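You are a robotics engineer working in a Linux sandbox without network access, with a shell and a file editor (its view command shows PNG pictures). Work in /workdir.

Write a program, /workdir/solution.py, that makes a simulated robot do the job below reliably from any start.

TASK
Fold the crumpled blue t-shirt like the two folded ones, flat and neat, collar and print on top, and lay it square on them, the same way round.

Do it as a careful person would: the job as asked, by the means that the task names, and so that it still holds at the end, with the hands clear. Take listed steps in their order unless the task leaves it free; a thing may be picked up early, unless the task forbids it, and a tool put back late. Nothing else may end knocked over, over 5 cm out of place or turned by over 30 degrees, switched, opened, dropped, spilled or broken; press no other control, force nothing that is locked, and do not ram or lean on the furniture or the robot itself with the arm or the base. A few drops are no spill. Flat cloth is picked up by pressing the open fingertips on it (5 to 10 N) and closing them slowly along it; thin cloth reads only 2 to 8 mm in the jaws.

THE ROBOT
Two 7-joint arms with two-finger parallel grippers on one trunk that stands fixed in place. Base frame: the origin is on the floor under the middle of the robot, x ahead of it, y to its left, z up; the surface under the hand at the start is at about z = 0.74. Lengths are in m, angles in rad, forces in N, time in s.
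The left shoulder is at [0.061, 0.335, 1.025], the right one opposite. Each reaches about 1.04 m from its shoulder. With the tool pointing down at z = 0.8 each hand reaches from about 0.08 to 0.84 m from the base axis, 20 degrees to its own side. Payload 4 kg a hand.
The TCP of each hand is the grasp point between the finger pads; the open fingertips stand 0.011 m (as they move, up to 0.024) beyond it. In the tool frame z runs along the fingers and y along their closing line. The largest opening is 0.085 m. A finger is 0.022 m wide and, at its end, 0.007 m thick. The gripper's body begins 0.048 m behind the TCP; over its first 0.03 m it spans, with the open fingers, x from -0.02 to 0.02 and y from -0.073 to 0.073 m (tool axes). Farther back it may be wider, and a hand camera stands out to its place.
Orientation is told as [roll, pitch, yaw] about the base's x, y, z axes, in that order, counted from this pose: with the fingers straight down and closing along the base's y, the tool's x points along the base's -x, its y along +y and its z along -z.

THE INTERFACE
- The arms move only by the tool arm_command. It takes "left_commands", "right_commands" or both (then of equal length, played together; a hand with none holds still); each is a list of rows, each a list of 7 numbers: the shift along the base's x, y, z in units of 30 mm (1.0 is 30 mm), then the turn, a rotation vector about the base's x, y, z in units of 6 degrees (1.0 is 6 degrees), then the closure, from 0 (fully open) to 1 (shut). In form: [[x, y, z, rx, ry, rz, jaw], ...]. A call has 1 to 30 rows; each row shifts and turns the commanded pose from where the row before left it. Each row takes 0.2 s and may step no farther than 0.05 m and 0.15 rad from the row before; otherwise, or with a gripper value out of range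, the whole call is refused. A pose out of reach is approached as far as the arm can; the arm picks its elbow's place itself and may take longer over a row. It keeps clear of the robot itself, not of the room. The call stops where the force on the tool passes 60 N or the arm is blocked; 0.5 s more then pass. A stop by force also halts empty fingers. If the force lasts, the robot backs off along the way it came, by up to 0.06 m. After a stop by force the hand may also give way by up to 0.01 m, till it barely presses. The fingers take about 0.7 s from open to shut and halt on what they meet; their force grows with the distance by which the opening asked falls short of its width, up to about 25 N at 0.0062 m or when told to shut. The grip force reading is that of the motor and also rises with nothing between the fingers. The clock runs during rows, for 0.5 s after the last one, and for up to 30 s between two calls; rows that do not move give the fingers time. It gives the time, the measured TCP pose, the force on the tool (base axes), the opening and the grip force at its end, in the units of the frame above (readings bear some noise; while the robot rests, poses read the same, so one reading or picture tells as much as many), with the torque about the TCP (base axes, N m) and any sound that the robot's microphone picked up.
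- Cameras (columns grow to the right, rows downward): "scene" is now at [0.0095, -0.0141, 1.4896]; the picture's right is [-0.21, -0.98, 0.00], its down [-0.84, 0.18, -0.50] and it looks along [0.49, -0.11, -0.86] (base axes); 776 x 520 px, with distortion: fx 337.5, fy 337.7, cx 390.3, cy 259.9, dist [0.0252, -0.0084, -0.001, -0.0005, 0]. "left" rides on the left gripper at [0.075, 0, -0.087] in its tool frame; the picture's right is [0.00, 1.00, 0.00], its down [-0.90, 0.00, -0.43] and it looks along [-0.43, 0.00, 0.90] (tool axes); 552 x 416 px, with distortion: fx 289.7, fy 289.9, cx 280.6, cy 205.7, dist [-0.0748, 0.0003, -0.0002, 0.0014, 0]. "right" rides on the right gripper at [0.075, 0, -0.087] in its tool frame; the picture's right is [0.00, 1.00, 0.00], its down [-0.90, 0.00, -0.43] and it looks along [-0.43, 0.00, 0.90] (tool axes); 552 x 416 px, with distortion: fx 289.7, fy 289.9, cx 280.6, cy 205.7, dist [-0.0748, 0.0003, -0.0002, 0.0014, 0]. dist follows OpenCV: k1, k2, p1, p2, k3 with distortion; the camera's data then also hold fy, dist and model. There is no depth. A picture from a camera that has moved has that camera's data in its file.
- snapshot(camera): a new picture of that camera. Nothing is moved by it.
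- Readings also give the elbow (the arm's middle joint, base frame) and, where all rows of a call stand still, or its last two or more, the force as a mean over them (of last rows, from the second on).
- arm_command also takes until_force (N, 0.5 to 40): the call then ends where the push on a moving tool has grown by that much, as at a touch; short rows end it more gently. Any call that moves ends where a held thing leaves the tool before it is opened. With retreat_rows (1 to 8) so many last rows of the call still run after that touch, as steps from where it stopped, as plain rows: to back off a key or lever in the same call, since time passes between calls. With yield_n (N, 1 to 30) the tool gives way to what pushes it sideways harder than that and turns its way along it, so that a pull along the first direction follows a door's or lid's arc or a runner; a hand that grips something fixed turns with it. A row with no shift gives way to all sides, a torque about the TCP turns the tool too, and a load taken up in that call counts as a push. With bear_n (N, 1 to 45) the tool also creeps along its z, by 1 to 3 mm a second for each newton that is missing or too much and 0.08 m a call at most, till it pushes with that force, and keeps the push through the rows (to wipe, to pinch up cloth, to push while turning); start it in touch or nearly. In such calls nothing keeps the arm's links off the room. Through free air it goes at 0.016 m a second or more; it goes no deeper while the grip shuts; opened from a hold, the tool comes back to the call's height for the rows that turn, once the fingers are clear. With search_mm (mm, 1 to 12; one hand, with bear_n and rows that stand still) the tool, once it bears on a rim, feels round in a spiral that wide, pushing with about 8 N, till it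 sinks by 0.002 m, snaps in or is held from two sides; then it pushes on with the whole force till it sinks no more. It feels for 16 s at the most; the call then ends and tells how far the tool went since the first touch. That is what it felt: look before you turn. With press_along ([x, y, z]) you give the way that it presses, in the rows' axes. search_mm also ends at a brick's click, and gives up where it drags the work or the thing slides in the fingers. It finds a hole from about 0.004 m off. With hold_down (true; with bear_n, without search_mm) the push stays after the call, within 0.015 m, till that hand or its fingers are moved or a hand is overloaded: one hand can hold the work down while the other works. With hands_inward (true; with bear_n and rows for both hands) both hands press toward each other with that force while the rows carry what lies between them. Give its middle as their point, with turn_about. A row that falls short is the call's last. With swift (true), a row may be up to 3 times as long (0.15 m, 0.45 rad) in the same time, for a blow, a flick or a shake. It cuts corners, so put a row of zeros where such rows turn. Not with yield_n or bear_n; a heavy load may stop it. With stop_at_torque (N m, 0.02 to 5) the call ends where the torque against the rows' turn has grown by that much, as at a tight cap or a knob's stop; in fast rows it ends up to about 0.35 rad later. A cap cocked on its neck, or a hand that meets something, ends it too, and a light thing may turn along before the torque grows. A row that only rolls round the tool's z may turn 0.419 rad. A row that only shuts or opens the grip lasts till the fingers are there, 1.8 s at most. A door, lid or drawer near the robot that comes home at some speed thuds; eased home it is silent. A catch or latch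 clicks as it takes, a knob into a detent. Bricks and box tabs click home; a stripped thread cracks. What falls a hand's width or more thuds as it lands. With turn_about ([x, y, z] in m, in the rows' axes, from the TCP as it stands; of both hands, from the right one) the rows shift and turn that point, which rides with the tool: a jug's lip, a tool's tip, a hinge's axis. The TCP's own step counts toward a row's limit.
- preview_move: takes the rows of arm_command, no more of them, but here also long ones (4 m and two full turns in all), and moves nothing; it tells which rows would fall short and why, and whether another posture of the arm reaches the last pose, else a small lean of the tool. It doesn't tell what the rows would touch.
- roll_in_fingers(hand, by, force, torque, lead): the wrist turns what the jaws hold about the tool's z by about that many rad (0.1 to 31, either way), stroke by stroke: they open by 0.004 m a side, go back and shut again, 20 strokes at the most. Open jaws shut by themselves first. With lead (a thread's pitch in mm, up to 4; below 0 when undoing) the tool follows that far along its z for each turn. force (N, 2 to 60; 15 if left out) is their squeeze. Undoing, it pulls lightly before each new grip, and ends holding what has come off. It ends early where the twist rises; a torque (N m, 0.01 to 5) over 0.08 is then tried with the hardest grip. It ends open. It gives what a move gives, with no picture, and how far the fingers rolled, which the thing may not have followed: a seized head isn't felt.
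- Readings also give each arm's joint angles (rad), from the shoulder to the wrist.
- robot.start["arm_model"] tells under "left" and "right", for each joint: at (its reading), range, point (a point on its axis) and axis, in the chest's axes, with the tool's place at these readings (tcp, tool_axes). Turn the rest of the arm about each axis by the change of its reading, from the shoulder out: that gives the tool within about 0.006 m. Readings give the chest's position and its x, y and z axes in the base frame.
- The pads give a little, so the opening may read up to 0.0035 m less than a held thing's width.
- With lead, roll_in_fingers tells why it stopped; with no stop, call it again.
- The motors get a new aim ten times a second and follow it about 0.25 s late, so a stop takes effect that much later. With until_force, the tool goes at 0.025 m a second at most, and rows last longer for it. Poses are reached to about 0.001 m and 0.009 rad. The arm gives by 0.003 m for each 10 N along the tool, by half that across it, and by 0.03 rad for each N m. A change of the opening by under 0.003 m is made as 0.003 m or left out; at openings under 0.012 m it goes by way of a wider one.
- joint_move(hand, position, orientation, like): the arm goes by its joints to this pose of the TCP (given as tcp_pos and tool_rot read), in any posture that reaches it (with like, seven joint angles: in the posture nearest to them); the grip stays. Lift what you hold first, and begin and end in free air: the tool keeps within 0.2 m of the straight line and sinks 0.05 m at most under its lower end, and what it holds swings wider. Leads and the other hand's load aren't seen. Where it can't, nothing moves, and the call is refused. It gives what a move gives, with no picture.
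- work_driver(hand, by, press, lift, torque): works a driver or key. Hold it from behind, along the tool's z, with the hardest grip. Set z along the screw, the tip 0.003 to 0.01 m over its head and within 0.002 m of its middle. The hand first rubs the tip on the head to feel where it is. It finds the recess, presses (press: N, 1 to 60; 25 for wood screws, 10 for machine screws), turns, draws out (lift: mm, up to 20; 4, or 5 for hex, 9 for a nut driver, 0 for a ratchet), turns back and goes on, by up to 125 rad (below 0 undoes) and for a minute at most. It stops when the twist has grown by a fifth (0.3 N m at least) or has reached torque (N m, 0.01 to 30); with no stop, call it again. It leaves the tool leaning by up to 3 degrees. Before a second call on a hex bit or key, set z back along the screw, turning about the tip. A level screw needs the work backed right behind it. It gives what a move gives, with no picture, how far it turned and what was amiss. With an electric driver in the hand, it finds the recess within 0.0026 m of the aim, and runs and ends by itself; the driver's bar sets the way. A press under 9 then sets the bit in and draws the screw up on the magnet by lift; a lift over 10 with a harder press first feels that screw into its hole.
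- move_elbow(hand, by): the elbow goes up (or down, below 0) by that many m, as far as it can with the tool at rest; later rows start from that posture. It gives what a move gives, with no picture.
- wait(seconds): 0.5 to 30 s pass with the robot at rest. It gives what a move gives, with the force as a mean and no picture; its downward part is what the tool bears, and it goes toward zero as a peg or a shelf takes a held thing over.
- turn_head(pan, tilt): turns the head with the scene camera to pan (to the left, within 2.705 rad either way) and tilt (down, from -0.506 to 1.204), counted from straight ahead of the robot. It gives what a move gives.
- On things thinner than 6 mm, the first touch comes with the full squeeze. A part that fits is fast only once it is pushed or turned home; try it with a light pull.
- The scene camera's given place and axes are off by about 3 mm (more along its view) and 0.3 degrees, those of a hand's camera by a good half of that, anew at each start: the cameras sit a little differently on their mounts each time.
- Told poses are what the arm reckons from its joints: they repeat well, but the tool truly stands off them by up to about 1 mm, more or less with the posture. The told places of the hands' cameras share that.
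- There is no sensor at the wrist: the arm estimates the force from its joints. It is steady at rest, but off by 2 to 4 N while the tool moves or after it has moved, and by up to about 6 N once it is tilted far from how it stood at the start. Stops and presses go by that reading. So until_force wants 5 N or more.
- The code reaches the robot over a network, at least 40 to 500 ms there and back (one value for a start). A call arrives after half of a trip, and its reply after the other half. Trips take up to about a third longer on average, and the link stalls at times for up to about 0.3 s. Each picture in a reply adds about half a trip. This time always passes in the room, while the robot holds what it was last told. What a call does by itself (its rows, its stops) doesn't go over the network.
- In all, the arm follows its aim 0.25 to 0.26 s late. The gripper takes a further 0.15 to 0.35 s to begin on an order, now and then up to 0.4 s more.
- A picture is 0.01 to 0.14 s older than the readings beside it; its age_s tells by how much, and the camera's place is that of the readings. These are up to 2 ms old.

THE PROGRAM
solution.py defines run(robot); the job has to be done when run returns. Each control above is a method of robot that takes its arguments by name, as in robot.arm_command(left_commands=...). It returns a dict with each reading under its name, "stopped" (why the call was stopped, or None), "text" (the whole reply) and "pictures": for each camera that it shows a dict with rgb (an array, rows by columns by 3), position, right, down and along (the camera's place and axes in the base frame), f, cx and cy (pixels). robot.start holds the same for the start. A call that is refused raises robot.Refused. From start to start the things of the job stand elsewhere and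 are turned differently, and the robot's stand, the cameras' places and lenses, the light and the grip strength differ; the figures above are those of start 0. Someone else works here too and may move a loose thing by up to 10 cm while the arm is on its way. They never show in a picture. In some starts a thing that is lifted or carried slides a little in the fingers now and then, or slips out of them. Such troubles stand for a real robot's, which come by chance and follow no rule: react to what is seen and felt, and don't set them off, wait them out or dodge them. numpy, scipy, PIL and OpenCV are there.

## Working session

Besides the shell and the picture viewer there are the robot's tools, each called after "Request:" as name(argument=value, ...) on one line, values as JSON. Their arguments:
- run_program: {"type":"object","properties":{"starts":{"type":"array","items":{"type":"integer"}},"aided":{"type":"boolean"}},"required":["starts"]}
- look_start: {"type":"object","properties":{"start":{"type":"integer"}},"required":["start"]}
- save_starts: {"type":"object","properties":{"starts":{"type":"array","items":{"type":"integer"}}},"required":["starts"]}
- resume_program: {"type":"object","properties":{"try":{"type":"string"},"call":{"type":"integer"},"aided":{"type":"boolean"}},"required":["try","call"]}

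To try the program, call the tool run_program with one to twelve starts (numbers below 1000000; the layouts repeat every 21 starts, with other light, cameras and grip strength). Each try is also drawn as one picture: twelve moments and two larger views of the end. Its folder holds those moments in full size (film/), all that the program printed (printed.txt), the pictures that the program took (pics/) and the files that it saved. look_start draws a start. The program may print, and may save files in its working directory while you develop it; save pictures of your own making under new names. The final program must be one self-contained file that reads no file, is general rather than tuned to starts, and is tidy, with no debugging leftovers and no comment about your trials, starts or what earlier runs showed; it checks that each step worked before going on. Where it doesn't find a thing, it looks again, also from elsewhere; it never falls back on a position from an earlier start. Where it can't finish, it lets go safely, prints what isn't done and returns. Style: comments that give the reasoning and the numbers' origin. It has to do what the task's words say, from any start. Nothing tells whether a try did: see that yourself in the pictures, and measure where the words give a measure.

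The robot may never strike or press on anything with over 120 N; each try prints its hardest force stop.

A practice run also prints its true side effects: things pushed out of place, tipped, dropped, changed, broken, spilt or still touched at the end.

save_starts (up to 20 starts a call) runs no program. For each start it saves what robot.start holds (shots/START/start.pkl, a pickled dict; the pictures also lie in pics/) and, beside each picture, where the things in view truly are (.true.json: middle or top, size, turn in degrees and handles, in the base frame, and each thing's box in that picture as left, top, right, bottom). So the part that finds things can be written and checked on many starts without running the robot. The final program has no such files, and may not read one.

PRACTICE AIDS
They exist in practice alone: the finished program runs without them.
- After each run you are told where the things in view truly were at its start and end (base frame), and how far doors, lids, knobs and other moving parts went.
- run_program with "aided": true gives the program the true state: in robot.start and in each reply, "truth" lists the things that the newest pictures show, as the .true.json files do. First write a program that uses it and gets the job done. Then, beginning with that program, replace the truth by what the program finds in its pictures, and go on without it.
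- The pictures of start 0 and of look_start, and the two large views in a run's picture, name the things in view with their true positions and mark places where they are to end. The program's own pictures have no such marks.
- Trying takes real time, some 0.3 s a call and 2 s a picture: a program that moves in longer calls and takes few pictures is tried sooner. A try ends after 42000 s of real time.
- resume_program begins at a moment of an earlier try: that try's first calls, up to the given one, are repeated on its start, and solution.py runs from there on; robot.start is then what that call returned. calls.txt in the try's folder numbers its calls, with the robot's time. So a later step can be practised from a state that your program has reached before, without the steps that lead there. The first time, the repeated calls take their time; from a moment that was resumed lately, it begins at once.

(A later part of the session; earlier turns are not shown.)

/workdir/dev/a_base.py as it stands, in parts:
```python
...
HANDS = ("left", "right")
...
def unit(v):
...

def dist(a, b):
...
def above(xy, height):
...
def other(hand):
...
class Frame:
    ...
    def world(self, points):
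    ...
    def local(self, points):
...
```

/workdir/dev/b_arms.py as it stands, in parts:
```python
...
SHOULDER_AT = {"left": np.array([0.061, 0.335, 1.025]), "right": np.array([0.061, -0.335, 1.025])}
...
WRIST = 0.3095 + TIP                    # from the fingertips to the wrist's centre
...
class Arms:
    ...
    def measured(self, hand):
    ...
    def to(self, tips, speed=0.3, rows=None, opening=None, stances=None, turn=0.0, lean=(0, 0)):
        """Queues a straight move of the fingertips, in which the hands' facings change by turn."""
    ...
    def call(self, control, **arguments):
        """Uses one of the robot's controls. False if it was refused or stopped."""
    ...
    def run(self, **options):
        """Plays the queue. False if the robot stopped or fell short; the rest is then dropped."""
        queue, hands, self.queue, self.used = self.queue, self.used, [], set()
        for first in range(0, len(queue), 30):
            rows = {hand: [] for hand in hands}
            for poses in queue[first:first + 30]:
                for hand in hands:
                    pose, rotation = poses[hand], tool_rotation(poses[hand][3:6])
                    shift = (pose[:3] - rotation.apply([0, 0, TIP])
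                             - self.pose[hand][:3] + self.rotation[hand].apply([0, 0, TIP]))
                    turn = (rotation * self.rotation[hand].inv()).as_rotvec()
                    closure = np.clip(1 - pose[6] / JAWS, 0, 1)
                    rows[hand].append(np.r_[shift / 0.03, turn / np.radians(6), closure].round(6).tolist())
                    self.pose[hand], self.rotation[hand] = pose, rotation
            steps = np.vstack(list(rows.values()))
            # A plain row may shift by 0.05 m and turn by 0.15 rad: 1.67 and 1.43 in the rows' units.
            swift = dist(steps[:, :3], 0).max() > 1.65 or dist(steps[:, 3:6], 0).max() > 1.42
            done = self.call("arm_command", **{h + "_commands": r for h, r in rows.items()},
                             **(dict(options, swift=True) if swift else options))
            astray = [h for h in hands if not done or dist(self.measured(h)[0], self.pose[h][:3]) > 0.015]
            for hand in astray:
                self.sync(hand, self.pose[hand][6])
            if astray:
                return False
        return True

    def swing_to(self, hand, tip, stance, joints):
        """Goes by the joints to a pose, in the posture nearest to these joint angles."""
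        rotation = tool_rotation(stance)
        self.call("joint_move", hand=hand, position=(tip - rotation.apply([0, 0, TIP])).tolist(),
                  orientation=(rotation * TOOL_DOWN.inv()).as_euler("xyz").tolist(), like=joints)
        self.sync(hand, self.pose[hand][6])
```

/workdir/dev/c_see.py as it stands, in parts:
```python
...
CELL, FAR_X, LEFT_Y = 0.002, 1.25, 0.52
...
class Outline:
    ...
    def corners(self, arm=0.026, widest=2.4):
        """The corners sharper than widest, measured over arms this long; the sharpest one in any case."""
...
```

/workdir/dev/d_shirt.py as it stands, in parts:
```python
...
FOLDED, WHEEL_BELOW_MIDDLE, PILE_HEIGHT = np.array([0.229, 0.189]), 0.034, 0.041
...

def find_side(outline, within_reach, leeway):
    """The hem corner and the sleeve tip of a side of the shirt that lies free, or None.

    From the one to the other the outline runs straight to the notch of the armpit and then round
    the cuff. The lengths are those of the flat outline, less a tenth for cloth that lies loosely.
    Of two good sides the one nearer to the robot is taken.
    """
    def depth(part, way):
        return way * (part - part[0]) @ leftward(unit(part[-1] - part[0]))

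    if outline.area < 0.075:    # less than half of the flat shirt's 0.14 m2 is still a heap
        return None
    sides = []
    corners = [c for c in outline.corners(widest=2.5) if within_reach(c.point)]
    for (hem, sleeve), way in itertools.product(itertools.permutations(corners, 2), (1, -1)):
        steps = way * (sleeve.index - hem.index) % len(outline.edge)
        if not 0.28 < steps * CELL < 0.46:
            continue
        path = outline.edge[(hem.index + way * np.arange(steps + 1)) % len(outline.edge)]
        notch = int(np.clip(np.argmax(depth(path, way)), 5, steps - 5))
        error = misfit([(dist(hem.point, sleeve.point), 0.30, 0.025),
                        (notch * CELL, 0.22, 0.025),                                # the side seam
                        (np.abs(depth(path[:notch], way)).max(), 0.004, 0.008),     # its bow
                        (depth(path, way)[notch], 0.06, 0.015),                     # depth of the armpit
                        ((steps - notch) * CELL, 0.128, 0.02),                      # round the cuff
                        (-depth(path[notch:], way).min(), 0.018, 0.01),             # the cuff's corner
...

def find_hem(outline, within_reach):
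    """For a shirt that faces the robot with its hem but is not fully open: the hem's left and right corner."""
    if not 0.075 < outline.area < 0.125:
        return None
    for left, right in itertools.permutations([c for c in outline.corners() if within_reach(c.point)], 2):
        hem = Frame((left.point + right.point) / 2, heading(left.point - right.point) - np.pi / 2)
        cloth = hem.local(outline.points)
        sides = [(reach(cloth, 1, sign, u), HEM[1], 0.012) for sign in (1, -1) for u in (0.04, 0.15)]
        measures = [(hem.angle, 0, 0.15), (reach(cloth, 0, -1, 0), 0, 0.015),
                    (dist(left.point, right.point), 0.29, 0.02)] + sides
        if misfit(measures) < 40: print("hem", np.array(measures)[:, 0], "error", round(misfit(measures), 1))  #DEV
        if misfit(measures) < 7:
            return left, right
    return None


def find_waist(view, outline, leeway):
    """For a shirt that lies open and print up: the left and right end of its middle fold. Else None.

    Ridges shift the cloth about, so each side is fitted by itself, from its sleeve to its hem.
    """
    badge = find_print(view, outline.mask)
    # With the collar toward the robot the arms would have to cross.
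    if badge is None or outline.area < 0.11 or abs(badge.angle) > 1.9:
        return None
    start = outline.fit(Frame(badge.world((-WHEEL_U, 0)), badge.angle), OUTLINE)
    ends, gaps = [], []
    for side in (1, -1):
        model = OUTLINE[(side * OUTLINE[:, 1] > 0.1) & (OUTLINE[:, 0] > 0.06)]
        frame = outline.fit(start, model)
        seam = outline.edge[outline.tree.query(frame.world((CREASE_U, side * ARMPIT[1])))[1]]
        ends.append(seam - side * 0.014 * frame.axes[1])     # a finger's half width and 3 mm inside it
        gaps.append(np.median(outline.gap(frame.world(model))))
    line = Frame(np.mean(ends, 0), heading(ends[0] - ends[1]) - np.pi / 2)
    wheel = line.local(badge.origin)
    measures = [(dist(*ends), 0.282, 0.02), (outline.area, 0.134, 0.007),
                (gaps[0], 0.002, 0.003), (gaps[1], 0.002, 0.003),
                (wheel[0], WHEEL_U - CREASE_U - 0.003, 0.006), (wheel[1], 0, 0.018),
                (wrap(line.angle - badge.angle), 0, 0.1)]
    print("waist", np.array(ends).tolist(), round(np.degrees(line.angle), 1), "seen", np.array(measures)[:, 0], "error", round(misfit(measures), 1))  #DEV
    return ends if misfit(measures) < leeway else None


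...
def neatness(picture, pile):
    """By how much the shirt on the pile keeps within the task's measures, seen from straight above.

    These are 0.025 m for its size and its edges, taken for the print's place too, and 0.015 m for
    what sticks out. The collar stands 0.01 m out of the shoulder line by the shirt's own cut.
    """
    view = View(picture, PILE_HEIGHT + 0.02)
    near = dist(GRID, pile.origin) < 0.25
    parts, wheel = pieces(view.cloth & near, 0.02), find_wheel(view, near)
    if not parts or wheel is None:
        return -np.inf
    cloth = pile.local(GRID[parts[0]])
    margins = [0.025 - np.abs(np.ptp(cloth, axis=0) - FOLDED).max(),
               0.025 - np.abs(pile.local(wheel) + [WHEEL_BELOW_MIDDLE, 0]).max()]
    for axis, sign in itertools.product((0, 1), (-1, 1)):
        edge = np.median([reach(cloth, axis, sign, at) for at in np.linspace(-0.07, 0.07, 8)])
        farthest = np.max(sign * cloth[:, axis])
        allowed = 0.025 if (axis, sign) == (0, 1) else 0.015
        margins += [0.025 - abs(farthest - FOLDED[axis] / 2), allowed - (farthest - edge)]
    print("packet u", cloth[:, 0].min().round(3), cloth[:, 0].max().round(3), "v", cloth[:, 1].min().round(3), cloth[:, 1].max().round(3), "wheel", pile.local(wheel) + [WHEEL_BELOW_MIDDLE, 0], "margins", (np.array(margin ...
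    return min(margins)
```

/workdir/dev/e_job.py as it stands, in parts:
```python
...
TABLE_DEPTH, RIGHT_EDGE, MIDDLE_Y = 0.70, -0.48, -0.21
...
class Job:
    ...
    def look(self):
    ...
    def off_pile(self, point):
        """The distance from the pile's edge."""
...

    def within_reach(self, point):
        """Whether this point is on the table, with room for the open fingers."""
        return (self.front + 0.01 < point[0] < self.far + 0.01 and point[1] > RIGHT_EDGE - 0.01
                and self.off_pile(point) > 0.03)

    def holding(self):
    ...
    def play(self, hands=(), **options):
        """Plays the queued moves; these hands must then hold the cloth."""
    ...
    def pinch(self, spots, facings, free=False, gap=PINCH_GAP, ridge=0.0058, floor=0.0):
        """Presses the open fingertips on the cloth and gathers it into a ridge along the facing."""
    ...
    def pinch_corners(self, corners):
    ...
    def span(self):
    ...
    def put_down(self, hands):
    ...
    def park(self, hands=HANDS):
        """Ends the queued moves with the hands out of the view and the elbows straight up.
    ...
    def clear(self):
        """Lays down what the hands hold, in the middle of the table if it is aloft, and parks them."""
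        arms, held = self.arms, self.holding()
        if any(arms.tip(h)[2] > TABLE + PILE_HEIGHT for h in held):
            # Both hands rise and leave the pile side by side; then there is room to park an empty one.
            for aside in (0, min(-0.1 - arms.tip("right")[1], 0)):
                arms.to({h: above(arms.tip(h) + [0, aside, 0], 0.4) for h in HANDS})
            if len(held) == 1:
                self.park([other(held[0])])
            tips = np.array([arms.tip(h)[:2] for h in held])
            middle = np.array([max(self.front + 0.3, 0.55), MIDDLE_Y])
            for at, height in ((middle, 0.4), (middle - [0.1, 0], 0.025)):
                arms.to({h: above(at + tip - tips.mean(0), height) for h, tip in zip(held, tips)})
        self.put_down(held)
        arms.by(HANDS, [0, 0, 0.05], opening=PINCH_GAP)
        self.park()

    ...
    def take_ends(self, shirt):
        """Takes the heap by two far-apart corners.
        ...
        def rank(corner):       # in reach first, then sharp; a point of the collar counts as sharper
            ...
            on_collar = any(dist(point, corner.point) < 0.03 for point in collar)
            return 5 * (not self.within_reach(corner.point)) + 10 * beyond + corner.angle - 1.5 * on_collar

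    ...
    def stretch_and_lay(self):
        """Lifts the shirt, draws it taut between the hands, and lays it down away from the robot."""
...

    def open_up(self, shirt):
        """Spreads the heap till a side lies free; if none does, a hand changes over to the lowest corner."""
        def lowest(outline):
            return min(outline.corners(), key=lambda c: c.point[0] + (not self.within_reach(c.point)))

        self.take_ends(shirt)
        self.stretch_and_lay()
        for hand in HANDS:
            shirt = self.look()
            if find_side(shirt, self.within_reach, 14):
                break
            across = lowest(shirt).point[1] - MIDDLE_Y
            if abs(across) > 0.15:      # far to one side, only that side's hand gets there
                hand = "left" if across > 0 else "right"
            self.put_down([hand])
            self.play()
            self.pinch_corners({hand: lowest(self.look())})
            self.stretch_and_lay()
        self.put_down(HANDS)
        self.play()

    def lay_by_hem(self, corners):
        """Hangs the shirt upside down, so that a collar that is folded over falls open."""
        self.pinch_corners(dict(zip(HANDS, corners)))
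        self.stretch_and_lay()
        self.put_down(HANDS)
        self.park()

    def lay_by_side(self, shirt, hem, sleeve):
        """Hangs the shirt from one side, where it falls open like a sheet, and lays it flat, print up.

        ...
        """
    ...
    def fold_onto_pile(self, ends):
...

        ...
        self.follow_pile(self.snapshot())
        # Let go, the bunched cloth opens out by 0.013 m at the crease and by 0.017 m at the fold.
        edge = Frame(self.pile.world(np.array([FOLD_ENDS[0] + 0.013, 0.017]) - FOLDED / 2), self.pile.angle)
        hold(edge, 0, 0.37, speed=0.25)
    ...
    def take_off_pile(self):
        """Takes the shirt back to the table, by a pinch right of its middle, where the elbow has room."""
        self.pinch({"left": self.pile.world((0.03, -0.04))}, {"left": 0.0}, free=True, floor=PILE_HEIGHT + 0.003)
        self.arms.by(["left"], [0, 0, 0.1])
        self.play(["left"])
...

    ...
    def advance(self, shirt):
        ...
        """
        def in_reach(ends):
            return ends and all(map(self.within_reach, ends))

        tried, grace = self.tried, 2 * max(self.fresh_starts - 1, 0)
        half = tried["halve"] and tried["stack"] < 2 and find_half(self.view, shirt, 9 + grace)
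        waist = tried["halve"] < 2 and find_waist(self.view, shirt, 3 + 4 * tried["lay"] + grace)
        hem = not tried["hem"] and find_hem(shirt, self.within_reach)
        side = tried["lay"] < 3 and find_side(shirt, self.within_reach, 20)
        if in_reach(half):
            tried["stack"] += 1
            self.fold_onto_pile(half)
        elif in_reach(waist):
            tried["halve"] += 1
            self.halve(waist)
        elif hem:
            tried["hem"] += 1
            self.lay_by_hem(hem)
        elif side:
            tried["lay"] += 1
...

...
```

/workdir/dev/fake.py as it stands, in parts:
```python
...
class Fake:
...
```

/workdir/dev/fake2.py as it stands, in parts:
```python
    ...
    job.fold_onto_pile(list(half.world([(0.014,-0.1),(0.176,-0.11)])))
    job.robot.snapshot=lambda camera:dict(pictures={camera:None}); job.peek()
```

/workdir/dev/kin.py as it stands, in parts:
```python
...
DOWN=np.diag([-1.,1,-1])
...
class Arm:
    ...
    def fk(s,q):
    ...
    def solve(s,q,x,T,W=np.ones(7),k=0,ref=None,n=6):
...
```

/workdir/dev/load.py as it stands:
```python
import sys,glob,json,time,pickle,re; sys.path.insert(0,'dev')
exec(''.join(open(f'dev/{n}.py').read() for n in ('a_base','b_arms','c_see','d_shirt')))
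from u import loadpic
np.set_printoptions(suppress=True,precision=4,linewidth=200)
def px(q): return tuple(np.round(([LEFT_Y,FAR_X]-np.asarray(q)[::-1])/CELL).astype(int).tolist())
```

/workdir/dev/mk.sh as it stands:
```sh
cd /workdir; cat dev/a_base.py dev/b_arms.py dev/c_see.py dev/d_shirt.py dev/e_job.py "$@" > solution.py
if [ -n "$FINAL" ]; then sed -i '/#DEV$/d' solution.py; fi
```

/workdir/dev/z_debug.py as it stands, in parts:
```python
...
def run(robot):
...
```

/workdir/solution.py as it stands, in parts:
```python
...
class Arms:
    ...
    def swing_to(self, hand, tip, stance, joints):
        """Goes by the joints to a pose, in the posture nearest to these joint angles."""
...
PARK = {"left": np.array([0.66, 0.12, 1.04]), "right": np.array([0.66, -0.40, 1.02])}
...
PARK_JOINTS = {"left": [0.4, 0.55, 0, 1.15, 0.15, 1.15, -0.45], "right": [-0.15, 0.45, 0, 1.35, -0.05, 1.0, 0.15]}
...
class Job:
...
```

```bash
cd /workdir; grep -v '^ *$' runs/024_start5/printed.txt | cut -c1-220 | head -40; cat dev/fake.py | cut -c1-220
```

```text
1.5 True t 18.9 sw -0.99 elb [ 0.211 -0.015  1.212] tip [ 0.6002 -0.1992  0.8988]
      -> t 21.2 sw -0.34 elb [0.255 0.047 1.268] tip [ 0.5997 -0.2005  0.8999] ['left hand out of reach, approached as far as the arm can: row 1']
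-1.8 True t 24.9 sw 0.73 elb [0.378 0.157 1.239] tip [ 0.6005 -0.1992  0.8996]
      -> t 27.2 sw 0.12 elb [0.315 0.107 1.275] tip [ 0.6007 -0.1993  0.9001] ['left hand out of reach, approached as far as the arm can: row 1']
-0.8 True t 28.6 sw -0.51 elb [0.258 0.041 1.258] tip [ 0.6006 -0.1993  0.8995]
      -> t 30.3 sw -0.15 elb [0.289 0.08  1.274] tip [ 0.6008 -0.1993  0.9001] ['left hand out of reach, approached as far as the arm can: row 1']
0.2 True t 31.8 sw -0.76 elb [0.241 0.015 1.238] tip [ 0.6002 -0.1996  0.8994]
      -> t 33.9 sw -0.19 elb [0.285 0.076 1.273] tip [ 0.6006 -0.199   0.8996] ['left hand out of reach, approached as far as the arm can: row 1']
1.0 True t 35.1 sw -0.65 elb [0.247 0.027 1.249] tip [ 0.6001 -0.2001  0.9   ]
      -> t 37.0 sw -0.19 elb [0.284 0.076 1.274] tip [ 0.6004 -0.1999  0.9001] ['left hand out of reach, approached as far as the arm can: row 1']
0 True t 38.6 sw -0.04 elb [0.212 0.199 1.395] tip [ 0.5004 -0.0193  1.1501]
      -> t 39.5 sw -0.04 elb [0.213 0.198 1.394] tip [ 0.5003 -0.0192  1.1496] ['left hand out of reach, approached as far as the arm can: row 1']
-1.2 True t 41.1 sw 0.40 elb [0.257 0.239 1.386] tip [ 0.5008 -0.0188  1.1499]
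      -> t 42.4 sw 0.27 elb [0.243 0.228 1.39 ] tip [ 0.5005 -0.0189  1.1501] ['left hand out of reach, approached as far as the arm can: row 1']
-2.0 True t 43.7 sw 0.43 elb [0.261 0.242 1.384] tip [ 0.5005 -0.0189  1.1493]
      -> t 45.0 sw 0.29 elb [0.245 0.231 1.389] tip [ 0.5006 -0.0192  1.1499] ['left hand out of reach, approached as far as the arm can: row 1']
-0.5 True t 46.7 sw -0.51 elb [0.183 0.143 1.381] tip [ 0.5003 -0.0197  1.1496]
      -> t 48.0 sw -0.37 elb [0.19  0.16  1.387] tip [ 0.5005 -0.0193  1.1497] ['left hand out of reach, approached as far as the arm can: row 1']
"""Dry run: a kinematic stand-in that replays saved pictures, to catch coding errors. usage: fake.py start pic1 pic2 ..."""
import sys,pickle,glob,numpy as np,copy; sys.path.insert(0,'dev'); sys.path.insert(0,'.')
from u import loadpic
from scipy.spatial.transform import Rotation as R
from kin import Arm,DOWN
import os
P,K=1,0
class Refused(Exception): pass
class Fake:
    Refused=Refused
    def __init__(s,k,pics):
        s.start=pickle.load(open(f'shots/{k}/start.pkl','rb')); s.s={a:b for a,b in s.start.items() if a!='pictures'}; s.s['text']=''; s.s['stopped']=None; s.pics=pics
        s.arm={h:Arm(s.start['arm_model'][h]) for h in ('left','right')}
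    def arm_command(s,**kw):
        for h in ('left','right'):
            rows=kw.get(h+'_commands')
            if rows is None: continue
            assert 1<=len(rows)<=30
            a=s.arm[h]; half=np.diff(a.rng)[:,0]/2; mid=a.rng.mean(1); log=[]
            for r in rows:
                lim=3 if kw.get('swift') else 1
                assert np.linalg.norm(r[:3])*0.03<=0.05*lim and np.linalg.norm(r[3:6])*np.radians(6)<=0.15*lim,r
                for _ in range(2):
                    s.s[h+'_tcp_pos']=np.array(s.s[h+'_tcp_pos'])+np.array(r[:3])*0.015
                    rr=R.from_rotvec(np.array(r[3:6])*np.radians(3))*R.from_euler('xyz',s.s[h+'_tool_rot']); s.s[h+'_tool_rot']=rr.as_euler('xyz')
                    a.q=a.solve(a.q,s.s[h+'_tcp_pos'],rr.as_matrix()@DOWN,k=K,ref=lambda q:-np.sign(q-mid)*np.abs((q-mid)/half)**P/half*9,n=4)
                    x,_,_,pts=a.fk(a.q); log.append((pts[3,1],abs(a.q[1]),np.linalg.norm(x-s.s[h+'_tcp_pos']),np.max((np.abs(a.q-mid)/half)[[0,1,2,4,5,6]]),pts[3,0]))
                s.s[h+'_elbow']=pts[3]; s.s[h+'_joint angles']=list(a.q)
                if os.environ.get('V')==h: print('        ',np.round(a.q,2),'w',np.round(pts[5],2),'e',np.round(pts[3],2))
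                s.s[h+'_opening']=max(0.004,0.085*(1-r[6]))
            n=len(rows); log=np.array(log); w=[]
            if h=='left' and log[:,0].max()>0.33: w.append(f'elbow y {log[:,0].max():.2f}')
            if log[:,1].min()<0.2: w.append(f'j2 {log[:,1].min():.2f}')
            if log[:,2].max()>0.004: w.append(f'short {log[:,2].max():.3f} row {log[:,2].argmax()//2}')
            if log[:,3].max()>0.85: w.append(f'limit {log[:,3].max():.2f}')
            if log[:,4].min()<0.08: w.append(f'elbow x {log[:,4].min():.2f}')
            if w: print('     WARN',h,*w)
        s.s['time_s']=round(s.s['time_s']+0.2*n+1,1)
        return dict(s.s)
    def joint_move(s,hand,position,orientation,like=None):
        s.s[hand+'_tcp_pos']=np.array(position); s.s[hand+'_tool_rot']=orientation; a=s.arm[hand]; a.q=a.solve(np.array(like,float),np.array(position),R.from_euler('xyz',orientation).as_matrix()@DOWN,n=40); print('q',a.q
    def turn_head(s,**k): return dict(s.s)
    def wait(s,**k): return dict(s.s)
    def snapshot(s,camera):
        f=s.pics.pop(0) if len(s.pics)>1 else s.pics[0]
        return dict(s.s,pictures={camera:loadpic(f[:-4])})
import solution
solution.run(Fake(int(sys.argv[1]),sys.argv[2:]))
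```

```bash
cd /workdir; for f in a_base b_arms c_see d_shirt e_job; do cp dev/$f.py dev/old_${f}_024.py; done
python3 - <<'EOF'
import re
def sub(path, old, new):
    s = open(path).read(); assert s.count(old) == 1, (path, old[:60], s.count(old)); open(path, 'w').write(s.replace(old, new))
def cut(path, start, end):
    s = open(path).read(); i = s.index(start); j = s.index(end, i); open(path, 'w').write(s[:i] + s[j:])

# 1. no hem step
cut('dev/d_shirt.py', 'def find_hem(', 'def find_waist(')
cut('dev/e_job.py', '    def lay_by_hem(', '    def lay_by_side(')

# 2. elbow guard
sub('dev/b_arms.py', '''        for first in range(0, len(queue), 30):
            rows = {hand: [] for hand in hands}
            for poses in queue[first:first + 30]:
''', '''        while queue:
            # A call has 30 rows at most. It ends sooner if a hand has turned far, to see to the elbows.
            turned = [any(abs(poses[h][5] - self.pose[h][5]) > 0.7 for h in hands) for poses in queue[:29]]
            count = (turned + [True]).index(True) + 1
            part, queue, rows = queue[:count], queue[count:], {hand: [] for hand in hands}
            for poses in part:
''')
sub('dev/b_arms.py', '''            if astray:
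                return False
        return True
''', '''            if astray:
                return False
            for hand in hands:
                self.raise_elbow(hand)
        return True

    def raise_elbow(self, hand):
        """An elbow follows its hand's turn by about half, toward the side wall or the other arm."""
        tip, rotation = self.measured(hand)
        joints = np.array([self.reading[hand + "_elbow"], tip - rotation.apply([0, 0, WRIST])])
        if abs(unit(np.cross(*(joints - SHOULDER_AT[hand])))[2]) > 0.35:    # the arm's plane leans by 20 degrees
            self.call("move_elbow", hand=hand, by=0.2)
''')

# 3. reach of each hand
sub('dev/e_job.py', '''    def within_reach(self, point):
        """Whether this point is on the table, with room for the open fingers."""
        return (self.front + 0.01 < point[0] < self.far + 0.01 and point[1] > RIGHT_EDGE - 0.01
                and self.off_pile(point) > 0.03)
''', '''    def has_room(self, point):
        """Whether this point is on the table, with room for the open fingers."""
        return (self.front + 0.01 < point[0] < self.far + 0.01 and point[1] > RIGHT_EDGE - 0.01
                and self.off_pile(point) > 0.03)

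    def in_reach(self, ends):
        """Whether the left and the right hand get to these two points; leaning, each reaches 1 m along the table."""
        return all(self.has_room(end) and dist(end, SHOULDER_AT[h][:2]) < 0.99 for h, end in zip(HANDS, ends))
''')
sub('dev/e_job.py', '5 * (not self.within_reach(corner.point))', '5 * (not self.has_room(corner.point))')
sub('dev/d_shirt.py', 'def find_side(outline, within_reach, leeway):', 'def find_side(outline, in_reach, leeway):')
sub('dev/d_shirt.py', '''    corners = [c for c in outline.corners(widest=2.5) if within_reach(c.point)]
    for (hem, sleeve), way in itertools.product(itertools.permutations(corners, 2), (1, -1)):
        steps = way * (sleeve.index - hem.index) % len(outline.edge)
        if not 0.28 < steps * CELL < 0.46:
''', '''    for (hem, sleeve), way in itertools.product(itertools.permutations(outline.corners(widest=2.5), 2), (1, -1)):
        steps = way * (sleeve.index - hem.index) % len(outline.edge)
        if not (0.28 < steps * CELL < 0.46 and in_reach(sorted((hem.point, sleeve.point), key=lambda p: -p[1]))):
''')
sub('dev/e_job.py', '''        def in_reach(ends):
            return ends and all(map(self.within_reach, ends))

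''', '')
sub('dev/e_job.py', '''        hem = not tried["hem"] and find_hem(shirt, self.within_reach)
        side = tried["lay"] < 3 and find_side(shirt, self.within_reach, 20)
        if in_reach(half):
''', '''        side = tried["lay"] < 3 and find_side(shirt, self.in_reach, 20)
        if half and self.in_reach(half):
''')
sub('dev/e_job.py', '        elif in_reach(waist):', '        elif waist and self.in_reach(waist):')
sub('dev/e_job.py', '''        elif hem:
            tried["hem"] += 1
            self.lay_by_hem(hem)
''', '')

# 4. edge offset and the wheel's gate
sub('dev/e_job.py', 'opens out by 0.013 m at the crease', 'opens out by 0.01 m at the crease')
sub('dev/e_job.py', 'FOLD_ENDS[0] + 0.013, 0.017', 'FOLD_ENDS[0] + 0.01, 0.017')
sub('dev/d_shirt.py', '''    These are 0.025 m for its size and its edges, taken for the print's place too, and 0.015 m for
    what sticks out. The collar stands 0.01 m out of the shoulder line by the shirt's own cut.
''', '''    These are 0.025 m for its size and its edges, and 0.015 m for what sticks out; the collar stands
    0.01 m out of the shoulder line by the shirt's own cut. The wheel has to be on the middle line
    within the same 0.025 m, and on the proper side: the wrong way round, it would be 0.068 m off.
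''')
sub('dev/d_shirt.py', '''               0.025 - np.abs(pile.local(wheel) + [WHEEL_BELOW_MIDDLE, 0]).max()]''',
 '''               *([0.045, 0.025] - np.abs(pile.local(wheel) + [WHEEL_BELOW_MIDDLE, 0]))]''')

# 5. opening up
s = open('dev/e_job.py').read(); i = s.index('    def open_up('); j = s.index('    def lay_by_side(')
open('dev/e_job.py', 'w').write(s[:i] + '''    def open_up(self, shirt):
        """Spreads the heap till a side lies free; if none does, a hand changes over to the lowest corner."""
        def lowest(outline):
            return min(outline.corners(), key=lambda c: c.point[0] + (not self.has_room(c.point)))

        def free(ends):     # at a hand the outline is that of the fingers, not the shirt's
            return self.in_reach(ends) and cdist(ends, [self.arms.tip(h)[:2] for h in HANDS]).min() > 0.06

        self.take_ends(shirt)
        self.stretch_and_lay()
        for hand in HANDS:
            shirt = self.look()
            if find_side(shirt, free, 14):
                break
            across = lowest(shirt).point[1] - MIDDLE_Y
            nearer = "left" if across > 0 else "right"
            if self.span() > 0.45 and abs(across) < 0.18:
                hand = other(nearer)    # held by its diagonal, the shirt has a side from the nearer hand to there
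            elif abs(across) > 0.15:
                hand = nearer           # the other hand doesn't get that far
            self.put_down([hand])
            self.play()
            self.pinch_corners({hand: lowest(self.look())})
            self.stretch_and_lay()
        self.put_down(HANDS)
        self.park()

''' + s[j:])

# 6. taking it off the pile
sub('dev/e_job.py', '''        """Takes the shirt back to the table, by a pinch right of its middle, where the elbow has room."""
        self.pinch({"left": self.pile.world((0.03, -0.04))}, {"left": 0.0}, free=True, floor=PILE_HEIGHT + 0.003)
''', '''        """Takes the shirt back to the table by its waist, so that the collar trails and comes to lie free.

        Facing left, the hand leans its wrist away from the side wall.
        """
        self.pinch({"left": self.pile.world((-0.06, -0.02))}, {"left": 1.2}, floor=PILE_HEIGHT + 0.003)
''')
sub('dev/e_job.py', '''            middle = np.array([max(self.front + 0.3, 0.55), MIDDLE_Y])
            for at, height in ((middle, 0.4), (middle - [0.1, 0], 0.025)):
                arms.to({h: above(at + tip - tips.mean(0), height) for h, tip in zip(held, tips)})
''', '''            tips += [max(self.front + 0.25, 0.5), MIDDLE_Y] - tips.mean(0)
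            for ahead, height in ((0.1, 0.4), (0.1, 0.22), (-0.12, 0.025)):     # at 45 degrees it lies out long
                arms.to({h: above(tip + [ahead, 0], height) for h, tip in zip(held, tips)})
''')
s=open('dev/fake.py').read()
s=s.replace("    def wait(s,**k)", '''    def move_elbow(s,hand,by):
        a=s.arm[hand]; Rm=R.from_euler('xyz',s.s[hand+'_tool_rot']).as_matrix()@DOWN; p=np.array(s.s[hand+'_tcp_pos']); s.elbows=getattr(s,'elbows',0)+1
        def pose(q): x,r,_,pts=a.fk(q); return x,r,pts[3,2]
        for _ in range(40):
            x0,r0,z0=pose(a.q); J=[]; g=[]
            for i in range(7):
                x,r,z=pose(a.q+1e-5*np.eye(7)[i]); J.append(np.r_[x-x0,R.from_matrix(r@r0.T).as_rotvec()]/1e-5); g.append((z-z0)/1e-5)
            n=np.linalg.svd(np.array(J).T)[2][-1]; d=n@g
            if abs(d)<0.025: break
            a.q=a.solve(a.q+0.04*n*np.sign(d),p,Rm,k=0,n=3)
        s.s[hand+'_elbow']=a.fk(a.q)[3][3]; s.s[hand+'_joint angles']=list(a.q); s.s['time_s']+=1.5
        return dict(s.s)
    def wait(s,**k)''')
open('dev/fake.py','w').write(s)
EOF
grep -n "within_reach\|hem\b" dev/e_job.py dev/d_shirt.py | head -20; sed -i "s/job.robot.snapshot=lambda camera:dict(pictures={camera:None}); job.peek()/job.robot.snapshot=lambda camera:dict(pictures={camera:None}); job.peek(); job.take_off_pile(); print('   elbows',f.elbows,'t',f.s['time_s'])/" dev/fake2.py
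FINAL=1 sh dev/mk.sh; python3 dev/fake2.py 0 1 4 5 7 8 2>&1 | grep -v '^q' | cut -c1-170 | head -60
```

```text
dev/e_job.py:123:        """The hands with cloth in them: empty jaws shut to 0, the thinnest pinch reads 0.0016 m."""
dev/e_job.py:171:        """Takes both hands to these points. They turn with the line between them, which stays taut."""
dev/e_job.py:209:        """Lays down what the hands hold, in the middle of the table if it is aloft, and parks them."""
dev/e_job.py:308:    def lay_by_side(self, shirt, hem, sleeve):
dev/e_job.py:313:        hem_hand, to_hem = ("left", 1) if hem.point[1] > sleeve.point[1] else ("right", -1)
dev/e_job.py:315:        self.pinch_corners({hem_hand: hem, other(hem_hand): sleeve})
dev/e_job.py:323:            # hem's hand is lower by tilt while the shirt hangs, and lags behind once it lies.
dev/e_job.py:326:            y = MIDDLE_Y - 0.115 * to_hem
dev/e_job.py:328:                        hem_hand: above((x - way * lag, y + to_hem * width), height - tilt)}, **how)
dev/e_job.py:387:        if self.arms.opening("right") < 0.004:      # one layer: the hem under the shoulder was missed
dev/d_shirt.py:4:# The flat shirt's outline, measured in top views: u from the hem to the collar, v from its middle line.
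dev/d_shirt.py:15:# A side fold is pinched just inside the crease and just inside the shoulder, where the hem lies under it.
dev/d_shirt.py:75:    """The hem corner and the sleeve tip of a side of the shirt that lies free, or None.
dev/d_shirt.py:87:    for (hem, sleeve), way in itertools.product(itertools.permutations(outline.corners(widest=2.5), 2), (1, -1)):
dev/d_shirt.py:88:        steps = way * (sleeve.index - hem.index) % len(outline.edge)
dev/d_shirt.py:89:        if not (0.28 < steps * CELL < 0.46 and in_reach(sorted((hem.point, sleeve.point), key=lambda p: -p[1]))):
dev/d_shirt.py:91:        path = outline.edge[(hem.index + way * np.arange(steps + 1)) % len(outline.edge)]
dev/d_shirt.py:93:        error = misfit([(dist(hem.point, sleeve.point), 0.30, 0.025),
dev/d_shirt.py:99:                        (hem.angle, 1.9, 0.25),
dev/d_shirt.py:102:            sides.append((error + 30 * path[:, 0].mean(), hem, sleeve))
0 side -1 pile [0.44 0.21] 0
   half [ 0.45 -0.05]
    ['call', 'fold_onto_pile'] clear 0.048 ['left limit 0.94', 'right limit 0.85', 'right limit 0.86']
    ['call', 'fold_onto_pile'] clear 0.052 ['left limit 0.91', 'left limit 0.92', 'left limit 0.93']
    ['call', 'park'] clear 0.244 ['left j2 0.18', 'left j2 0.19', 'left limit 0.89']
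    ['call', 'park'] clear 0.109 ['left limit 0.86', 'left limit 0.88']
Traceback (most recent call last):
  File "/workdir/dev/fake2.py", line 41, in <module>
    job.robot.snapshot=lambda camera:dict(pictures={camera:None}); job.peek(); job.take_off_pile(); print('   elbows',f.elbows,'t',f.s['time_s'])
                                                                                                                      ^^^^^^^^
AttributeError: 'F2' object has no attribute 'elbows'
```

```bash
cd /workdir; sed -i "s/f.elbows,/getattr(f,'elbows',0),/" dev/fake2.py; python3 dev/fake2.py 0 1 4 5 7 8 2>&1 | grep -v '^q' | cut -c1-170 | head -70
```

```text
0 side -1 pile [0.44 0.21] 0
   half [ 0.45 -0.05]
    ['call', 'fold_onto_pile'] clear 0.048 ['left limit 0.94', 'right limit 0.85', 'right limit 0.86']
    ['call', 'fold_onto_pile'] clear 0.052 ['left limit 0.91', 'left limit 0.92', 'left limit 0.93']
    ['call', 'park'] clear 0.244 ['left j2 0.18', 'left j2 0.19', 'left limit 0.89']
    ['call', 'park'] clear 0.109 ['left limit 0.86', 'left limit 0.88']
   elbows 0 t 252.0
0 side 1 pile [0.44 0.21] 0
    ['call', 'park'] clear 0.117 ['right limit 0.87', 'right limit 0.88']
1 side -1 pile [0.53 0.23] -10
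   half [ 0.45 -0.05]
    ['call', 'fold_onto_pile'] clear 0.049 ['left limit 0.88', 'left limit 0.89', 'left limit 0.90']
    ['call', 'park'] clear 0.348 ['left limit 0.86']
    ['call', 'park'] clear 0.109 ['left limit 0.85']
   elbows 0 t 253.2
1 side 1 pile [0.53 0.23] -10
    ['call', 'park'] clear 0.117 ['right limit 0.87', 'right limit 0.88']
4 side -1 pile [0.71 0.19] -19
   half [ 0.5 -0.1]
   elbows 0 t 250.8
4 side 1 pile [0.71 0.19] -19
    ['call', 'park'] clear 0.137 ['right limit 0.85', 'right limit 0.86', 'right limit 0.87']
5 side -1 pile [0.68 0.25] 7
   half [ 0.61 -0.04]
   elbows 1 t 252.3
5 side 1 pile [0.68 0.25] 7
7 side -1 pile [0.48 0.25] -9
   half [ 0.45 -0.04]
    ['call', 'fold_onto_pile'] clear 0.048 ['left limit 0.91', 'left limit 0.92', 'left limit 0.93']
    ['call', 'park'] clear 0.215 ['left limit 0.87']
    ['call', 'park'] clear 0.112 ['left limit 0.86']
   elbows 0 t 253.2
7 side 1 pile [0.48 0.25] -9
    ['call', 'halve'] clear 0.118 ['right limit 0.87', 'right limit 0.88', 'right limit 0.90']
    ['call', 'park'] clear 0.118 ['right limit 0.90', 'right limit 0.92', 'right limit 0.93']
8 side -1 pile [0.63 0.23] -19
   half [ 0.45 -0.06]
    ['call', 'fold_onto_pile'] clear 0.05 ['left limit 0.85', 'left limit 0.86', 'left limit 0.87']
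   elbows 0 t 252.0
8 side 1 pile [0.63 0.23] -19
    ['call', 'halve'] clear 0.118 ['right limit 0.85', 'right limit 0.87', 'right limit 0.89']
    ['call', 'park'] clear 0.118 ['right limit 0.89', 'right limit 0.90', 'right limit 0.92']
```

```bash
cd /workdir; cat > dev/t32.py <<'EOF'
exec(open('dev/fake.py').read().split('import solution')[0])
import solution as S, io, contextlib
np.set_printoptions(suppress=True,precision=2)
f=Fake(5,['shots/5/pics/000_scene.png']); job=S.Job(f); arms=job.arms
for h in ('right','left'): arms.swing_to(h,S.PARK[h],S.PARK_STANCE,S.PARK_JOINTS[h])
for tip, faces in (((0.6, -0.2, 0.9), (1.5, -1.8, -0.8, 0.2, 1.0)), ((0.5, -0.02, 1.15), (0, -1.2, -2.0, -0.5)),((0.6, -0.2, 0.8),(1.98,)),((0.45,-0.05,1.15),(-1.65,-2.66))):
    for fa in faces:
        arms.to({'left': np.array(tip)}, 0.6, turn=fa - arms.pose['left'][5]); ok = arms.run(); print(fa, ok, arms.reading['left_elbow'], getattr(f,'elbows',0))
EOF
python3 dev/t32.py | cut -c1-150; sh dev/mk.sh dev/z_debug.py; python3 -m pyflakes solution.py 2>/dev/null | head
```

```text
q [-0.15  0.45 -0.01  1.34 -0.05  1.    0.17]
q [ 0.4   0.54 -0.    1.13  0.15  1.15 -0.45]
1.5 True [0.27 0.06 1.27] 0
-1.8 True [0.33 0.12 1.27] 1
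-0.8 True [0.32 0.11 1.28] 1
0.2 True [0.3  0.09 1.28] 1
1.0 True [0.29 0.08 1.27] 1
0 True [0.21 0.2  1.39] 1
-1.2 True [0.23 0.21 1.39] 1
-2.0 True [0.24 0.22 1.39] 1
-0.5 True [0.22 0.21 1.39] 1
1.98 True [0.3  0.03 1.2 ] 1
     WARN left limit 0.86
-1.65 True [0.23 0.21 1.39] 1
     WARN left limit 0.86
     WARN left limit 0.86
-2.66 True [0.24 0.22 1.39] 1
```

Request:
run_program(starts=[20,14,15,17])

```text
start 20: the program ran to its end; ended at 169 s after 51 calls; force stops 0; side effects: none; picture: runs/025_start20/film.png
truly, at the start (base frame, m): blue t-shirt middle [0.609, -0.072, 0.765], its own corners (two of the hem, then the upper outer ends) [[0.541, -0.072, 0.742], [0.607, -0.097, 0.767], [0.589, 0.009, 0.741], [0.585, -0.149, 0.741]], the middle of its top edge [0.682, -0.002, 0.741], 21% lying open; folded blue t-shirt middle [0.668, 0.239, 0.771], turned -61.0 degrees; folded blue t-shirt middle [0.671, 0.228, 0.75], turned -64.0 degrees
truly, at the end (base frame, m): blue t-shirt middle [0.669, 0.238, 0.797], its own corners (two of the hem, then the upper outer ends) [[0.732, 0.233, 0.783], [0.778, 0.229, 0.79], [0.701, 0.27, 0.792], [0.709, 0.225, 0.782]], the middle of its top edge [0.779, 0.301, 0.777], 30% lying open; folded blue t-shirt middle [0.669, 0.239, 0.771], turned -61.0 degrees; folded blue t-shirt middle [0.671, 0.228, 0.75], turned -64.0 degrees

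start 14: the program ran to its end; ended at 357 s after 117 calls; force stops 0; side effects: none; picture: runs/025_start14/film.png
truly, at the start (base frame, m): blue t-shirt middle [0.473, -0.11, 0.765], its own corners (two of the hem, then the upper outer ends) [[0.406, -0.104, 0.742], [0.469, -0.135, 0.767], [0.459, -0.028, 0.741], [0.443, -0.185, 0.741]], the middle of its top edge [0.551, -0.046, 0.741], 20% lying open; folded blue t-shirt middle [0.589, 0.249, 0.771], turned -98.0 degrees; folded blue t-shirt middle [0.586, 0.235, 0.75], turned -101.0 degrees
truly, at the end (base frame, m): blue t-shirt middle [0.587, 0.254, 0.795], its own corners (two of the hem, then the upper outer ends) [[0.66, 0.243, 0.783], [0.628, 0.209, 0.788], [0.63, 0.276, 0.796], [0.6, 0.227, 0.783]], the middle of its top edge [0.7, 0.23, 0.785], 31% lying open; folded blue t-shirt middle [0.589, 0.249, 0.771], turned -98.0 degrees; folded blue t-shirt middle [0.586, 0.235, 0.75], turned -101.0 degrees

start 15: the program ran to its end; ended at 140 s after 45 calls; force stops 0; side effects: none; picture: runs/025_start15/film.png
truly, at the start (base frame, m): blue t-shirt middle [0.398, -0.085, 0.765], its own corners (two of the hem, then the upper outer ends) [[0.331, -0.076, 0.742], [0.393, -0.11, 0.767], [0.388, -0.002, 0.741], [0.365, -0.158, 0.741]], the middle of its top edge [0.479, -0.024, 0.741], 21% lying open; folded blue t-shirt middle [0.523, 0.208, 0.771], turned -96.0 degrees; folded blue t-shirt middle [0.521, 0.194, 0.75], turned -99.0 degrees
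truly, at the end (base frame, m): blue t-shirt middle [0.518, 0.213, 0.796], its own corners (two of the hem, then the upper outer ends) [[0.582, 0.222, 0.789], [0.592, 0.146, 0.789], [0.548, 0.238, 0.799], [0.53, 0.192, 0.783]], the middle of its top edge [0.64, 0.19, 0.783], 29% lying open; folded blue t-shirt middle [0.523, 0.208, 0.771], turned -96.0 degrees; folded blue t-shirt middle [0.521, 0.194, 0.75], turned -99.0 degrees

start 17: the program ran to its end; ended at 144 s after 47 calls; force stops 0; side effects: none; picture: runs/025_start17/film.png
truly, at the start (base frame, m): blue t-shirt middle [0.505, -0.126, 0.765], its own corners (two of the hem, then the upper outer ends) [[0.44, -0.107, 0.742], [0.496, -0.149, 0.767], [0.507, -0.042, 0.741], [0.461, -0.193, 0.741]], the middle of its top edge [0.594, -0.077, 0.741], 21% lying open; folded blue t-shirt middle [0.524, 0.228, 0.771], turned -67.0 degrees; folded blue t-shirt middle [0.526, 0.22, 0.75], turned -69.0 degrees
truly, at the end (base frame, m): blue t-shirt middle [0.525, 0.229, 0.795], its own corners (two of the hem, then the upper outer ends) [[0.603, 0.271, 0.783], [0.598, 0.19, 0.797], [0.554, 0.26, 0.795], [0.565, 0.21, 0.782]], the middle of its top edge [0.63, 0.276, 0.777], 29% lying open; folded blue t-shirt middle [0.524, 0.228, 0.771], turned -67.0 degrees; folded blue t-shirt middle [0.526, 0.22, 0.75], turned -69.0 degrees
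```

```bash
cd /workdir; for d in runs/025_start*; do echo == $d; sh dev/story.sh $d | cut -c1-420; grep -c move_elbow $d/printed.txt; grep "^     l " $d/printed.txt | sed 's/.*elb \[//; s/\]//' | awk '{if($2>m)m=$2}END{print "max elbow y", m}'; done; python3 dev/fin.py 025
```

```text
== runs/025_start14
work survey peek 
#11 take_ends stretch_and_lay open_up 0.46 stretch_and_lay open_up 
#21 {way -1 ink 164} lay_by_side 
#25 {waist err 2.1} halve 
#31 {half err 1.9} fold_onto_pile 
#39 lies_neatly peek {packet u -0.133 0.118 v -0.101 0.107 wheel [-0.004 -0.001] margins [ 3 41 24  6  0 22 18 18 14 13 14]} {The shirt is on the pile, with 0 mm to spare.} take_off_pile 
#57 take_ends stretch_and_lay open_up 0.47 stretch_and_lay open_up stretch_and_lay open_up 0.35 stretch_and_lay open_up 
#77 play {way 1 ink 0} lay_by_side 
#86 {waist err 44.8} {way -1 ink 374} lay_by_side 
#91 {waist err 1.5} halve play halve halve 
#104 {half err 2.5} fold_onto_pile 
#111 lies_neatly peek {packet u -0.115 0.12 v -0.099 0.11 wheel [ 0.015 -0.006] margins [ 5 30 19 25 13 19 20 20 14 10  5]} {The shirt is on the pile, with 5 mm to spare.} 
6
max elbow y 0.34
== runs/025_start15
work survey peek 
#11 take_ends stretch_and_lay open_up 0.48 stretch_and_lay open_up 
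#21 {way -1 ink 81} lay_by_side 
#25 {waist err 1.4} halve 
#32 {half err 1.1} fold_onto_pile 
#39 lies_neatly peek {packet u -0.119 0.116 v -0.095 0.103 wheel [0.008 0.003] margins [17 37 22 20 11 24 21 25 15 17 12]} {The shirt is on the pile, with 11 mm to spare.} 
0
max elbow y 0.36
== runs/025_start17
work survey peek 
#11 take_ends stretch_and_lay open_up 0.46 stretch_and_lay open_up 
#22 {way -1 ink 222} lay_by_side 
#26 {waist err 1.3} halve 
#33 {half err 1.7} fold_onto_pile 
#41 lies_neatly peek {packet u -0.112 0.118 v -0.097 0.095 wheel [0.015 0.005] margins [22 30 20 22 12 21 17 23 12 24 14]} {The shirt is on the pile, with 12 mm to spare.} 
0
max elbow y 0.31
== runs/025_start20
work survey peek 
#10 {Setback: the cloth is not in the fingers} 
#15 take_ends stretch_and_lay open_up 0.47 stretch_and_lay open_up 
#27 {way -1 ink 187} lay_by_side 
#31 {waist err 1.0} halve 
#36 {half err 5.3} fold_onto_pile play fold_onto_pile 
#46 lies_neatly peek {packet u -0.12 0.125 v -0.098 0.093 wheel [0.019 0.005] margins [ 9 26 20 20  9 15 20 22 12 23 15]} {The shirt is on the pile, with 9 mm to spare.} 
1
max elbow y 0.36
```

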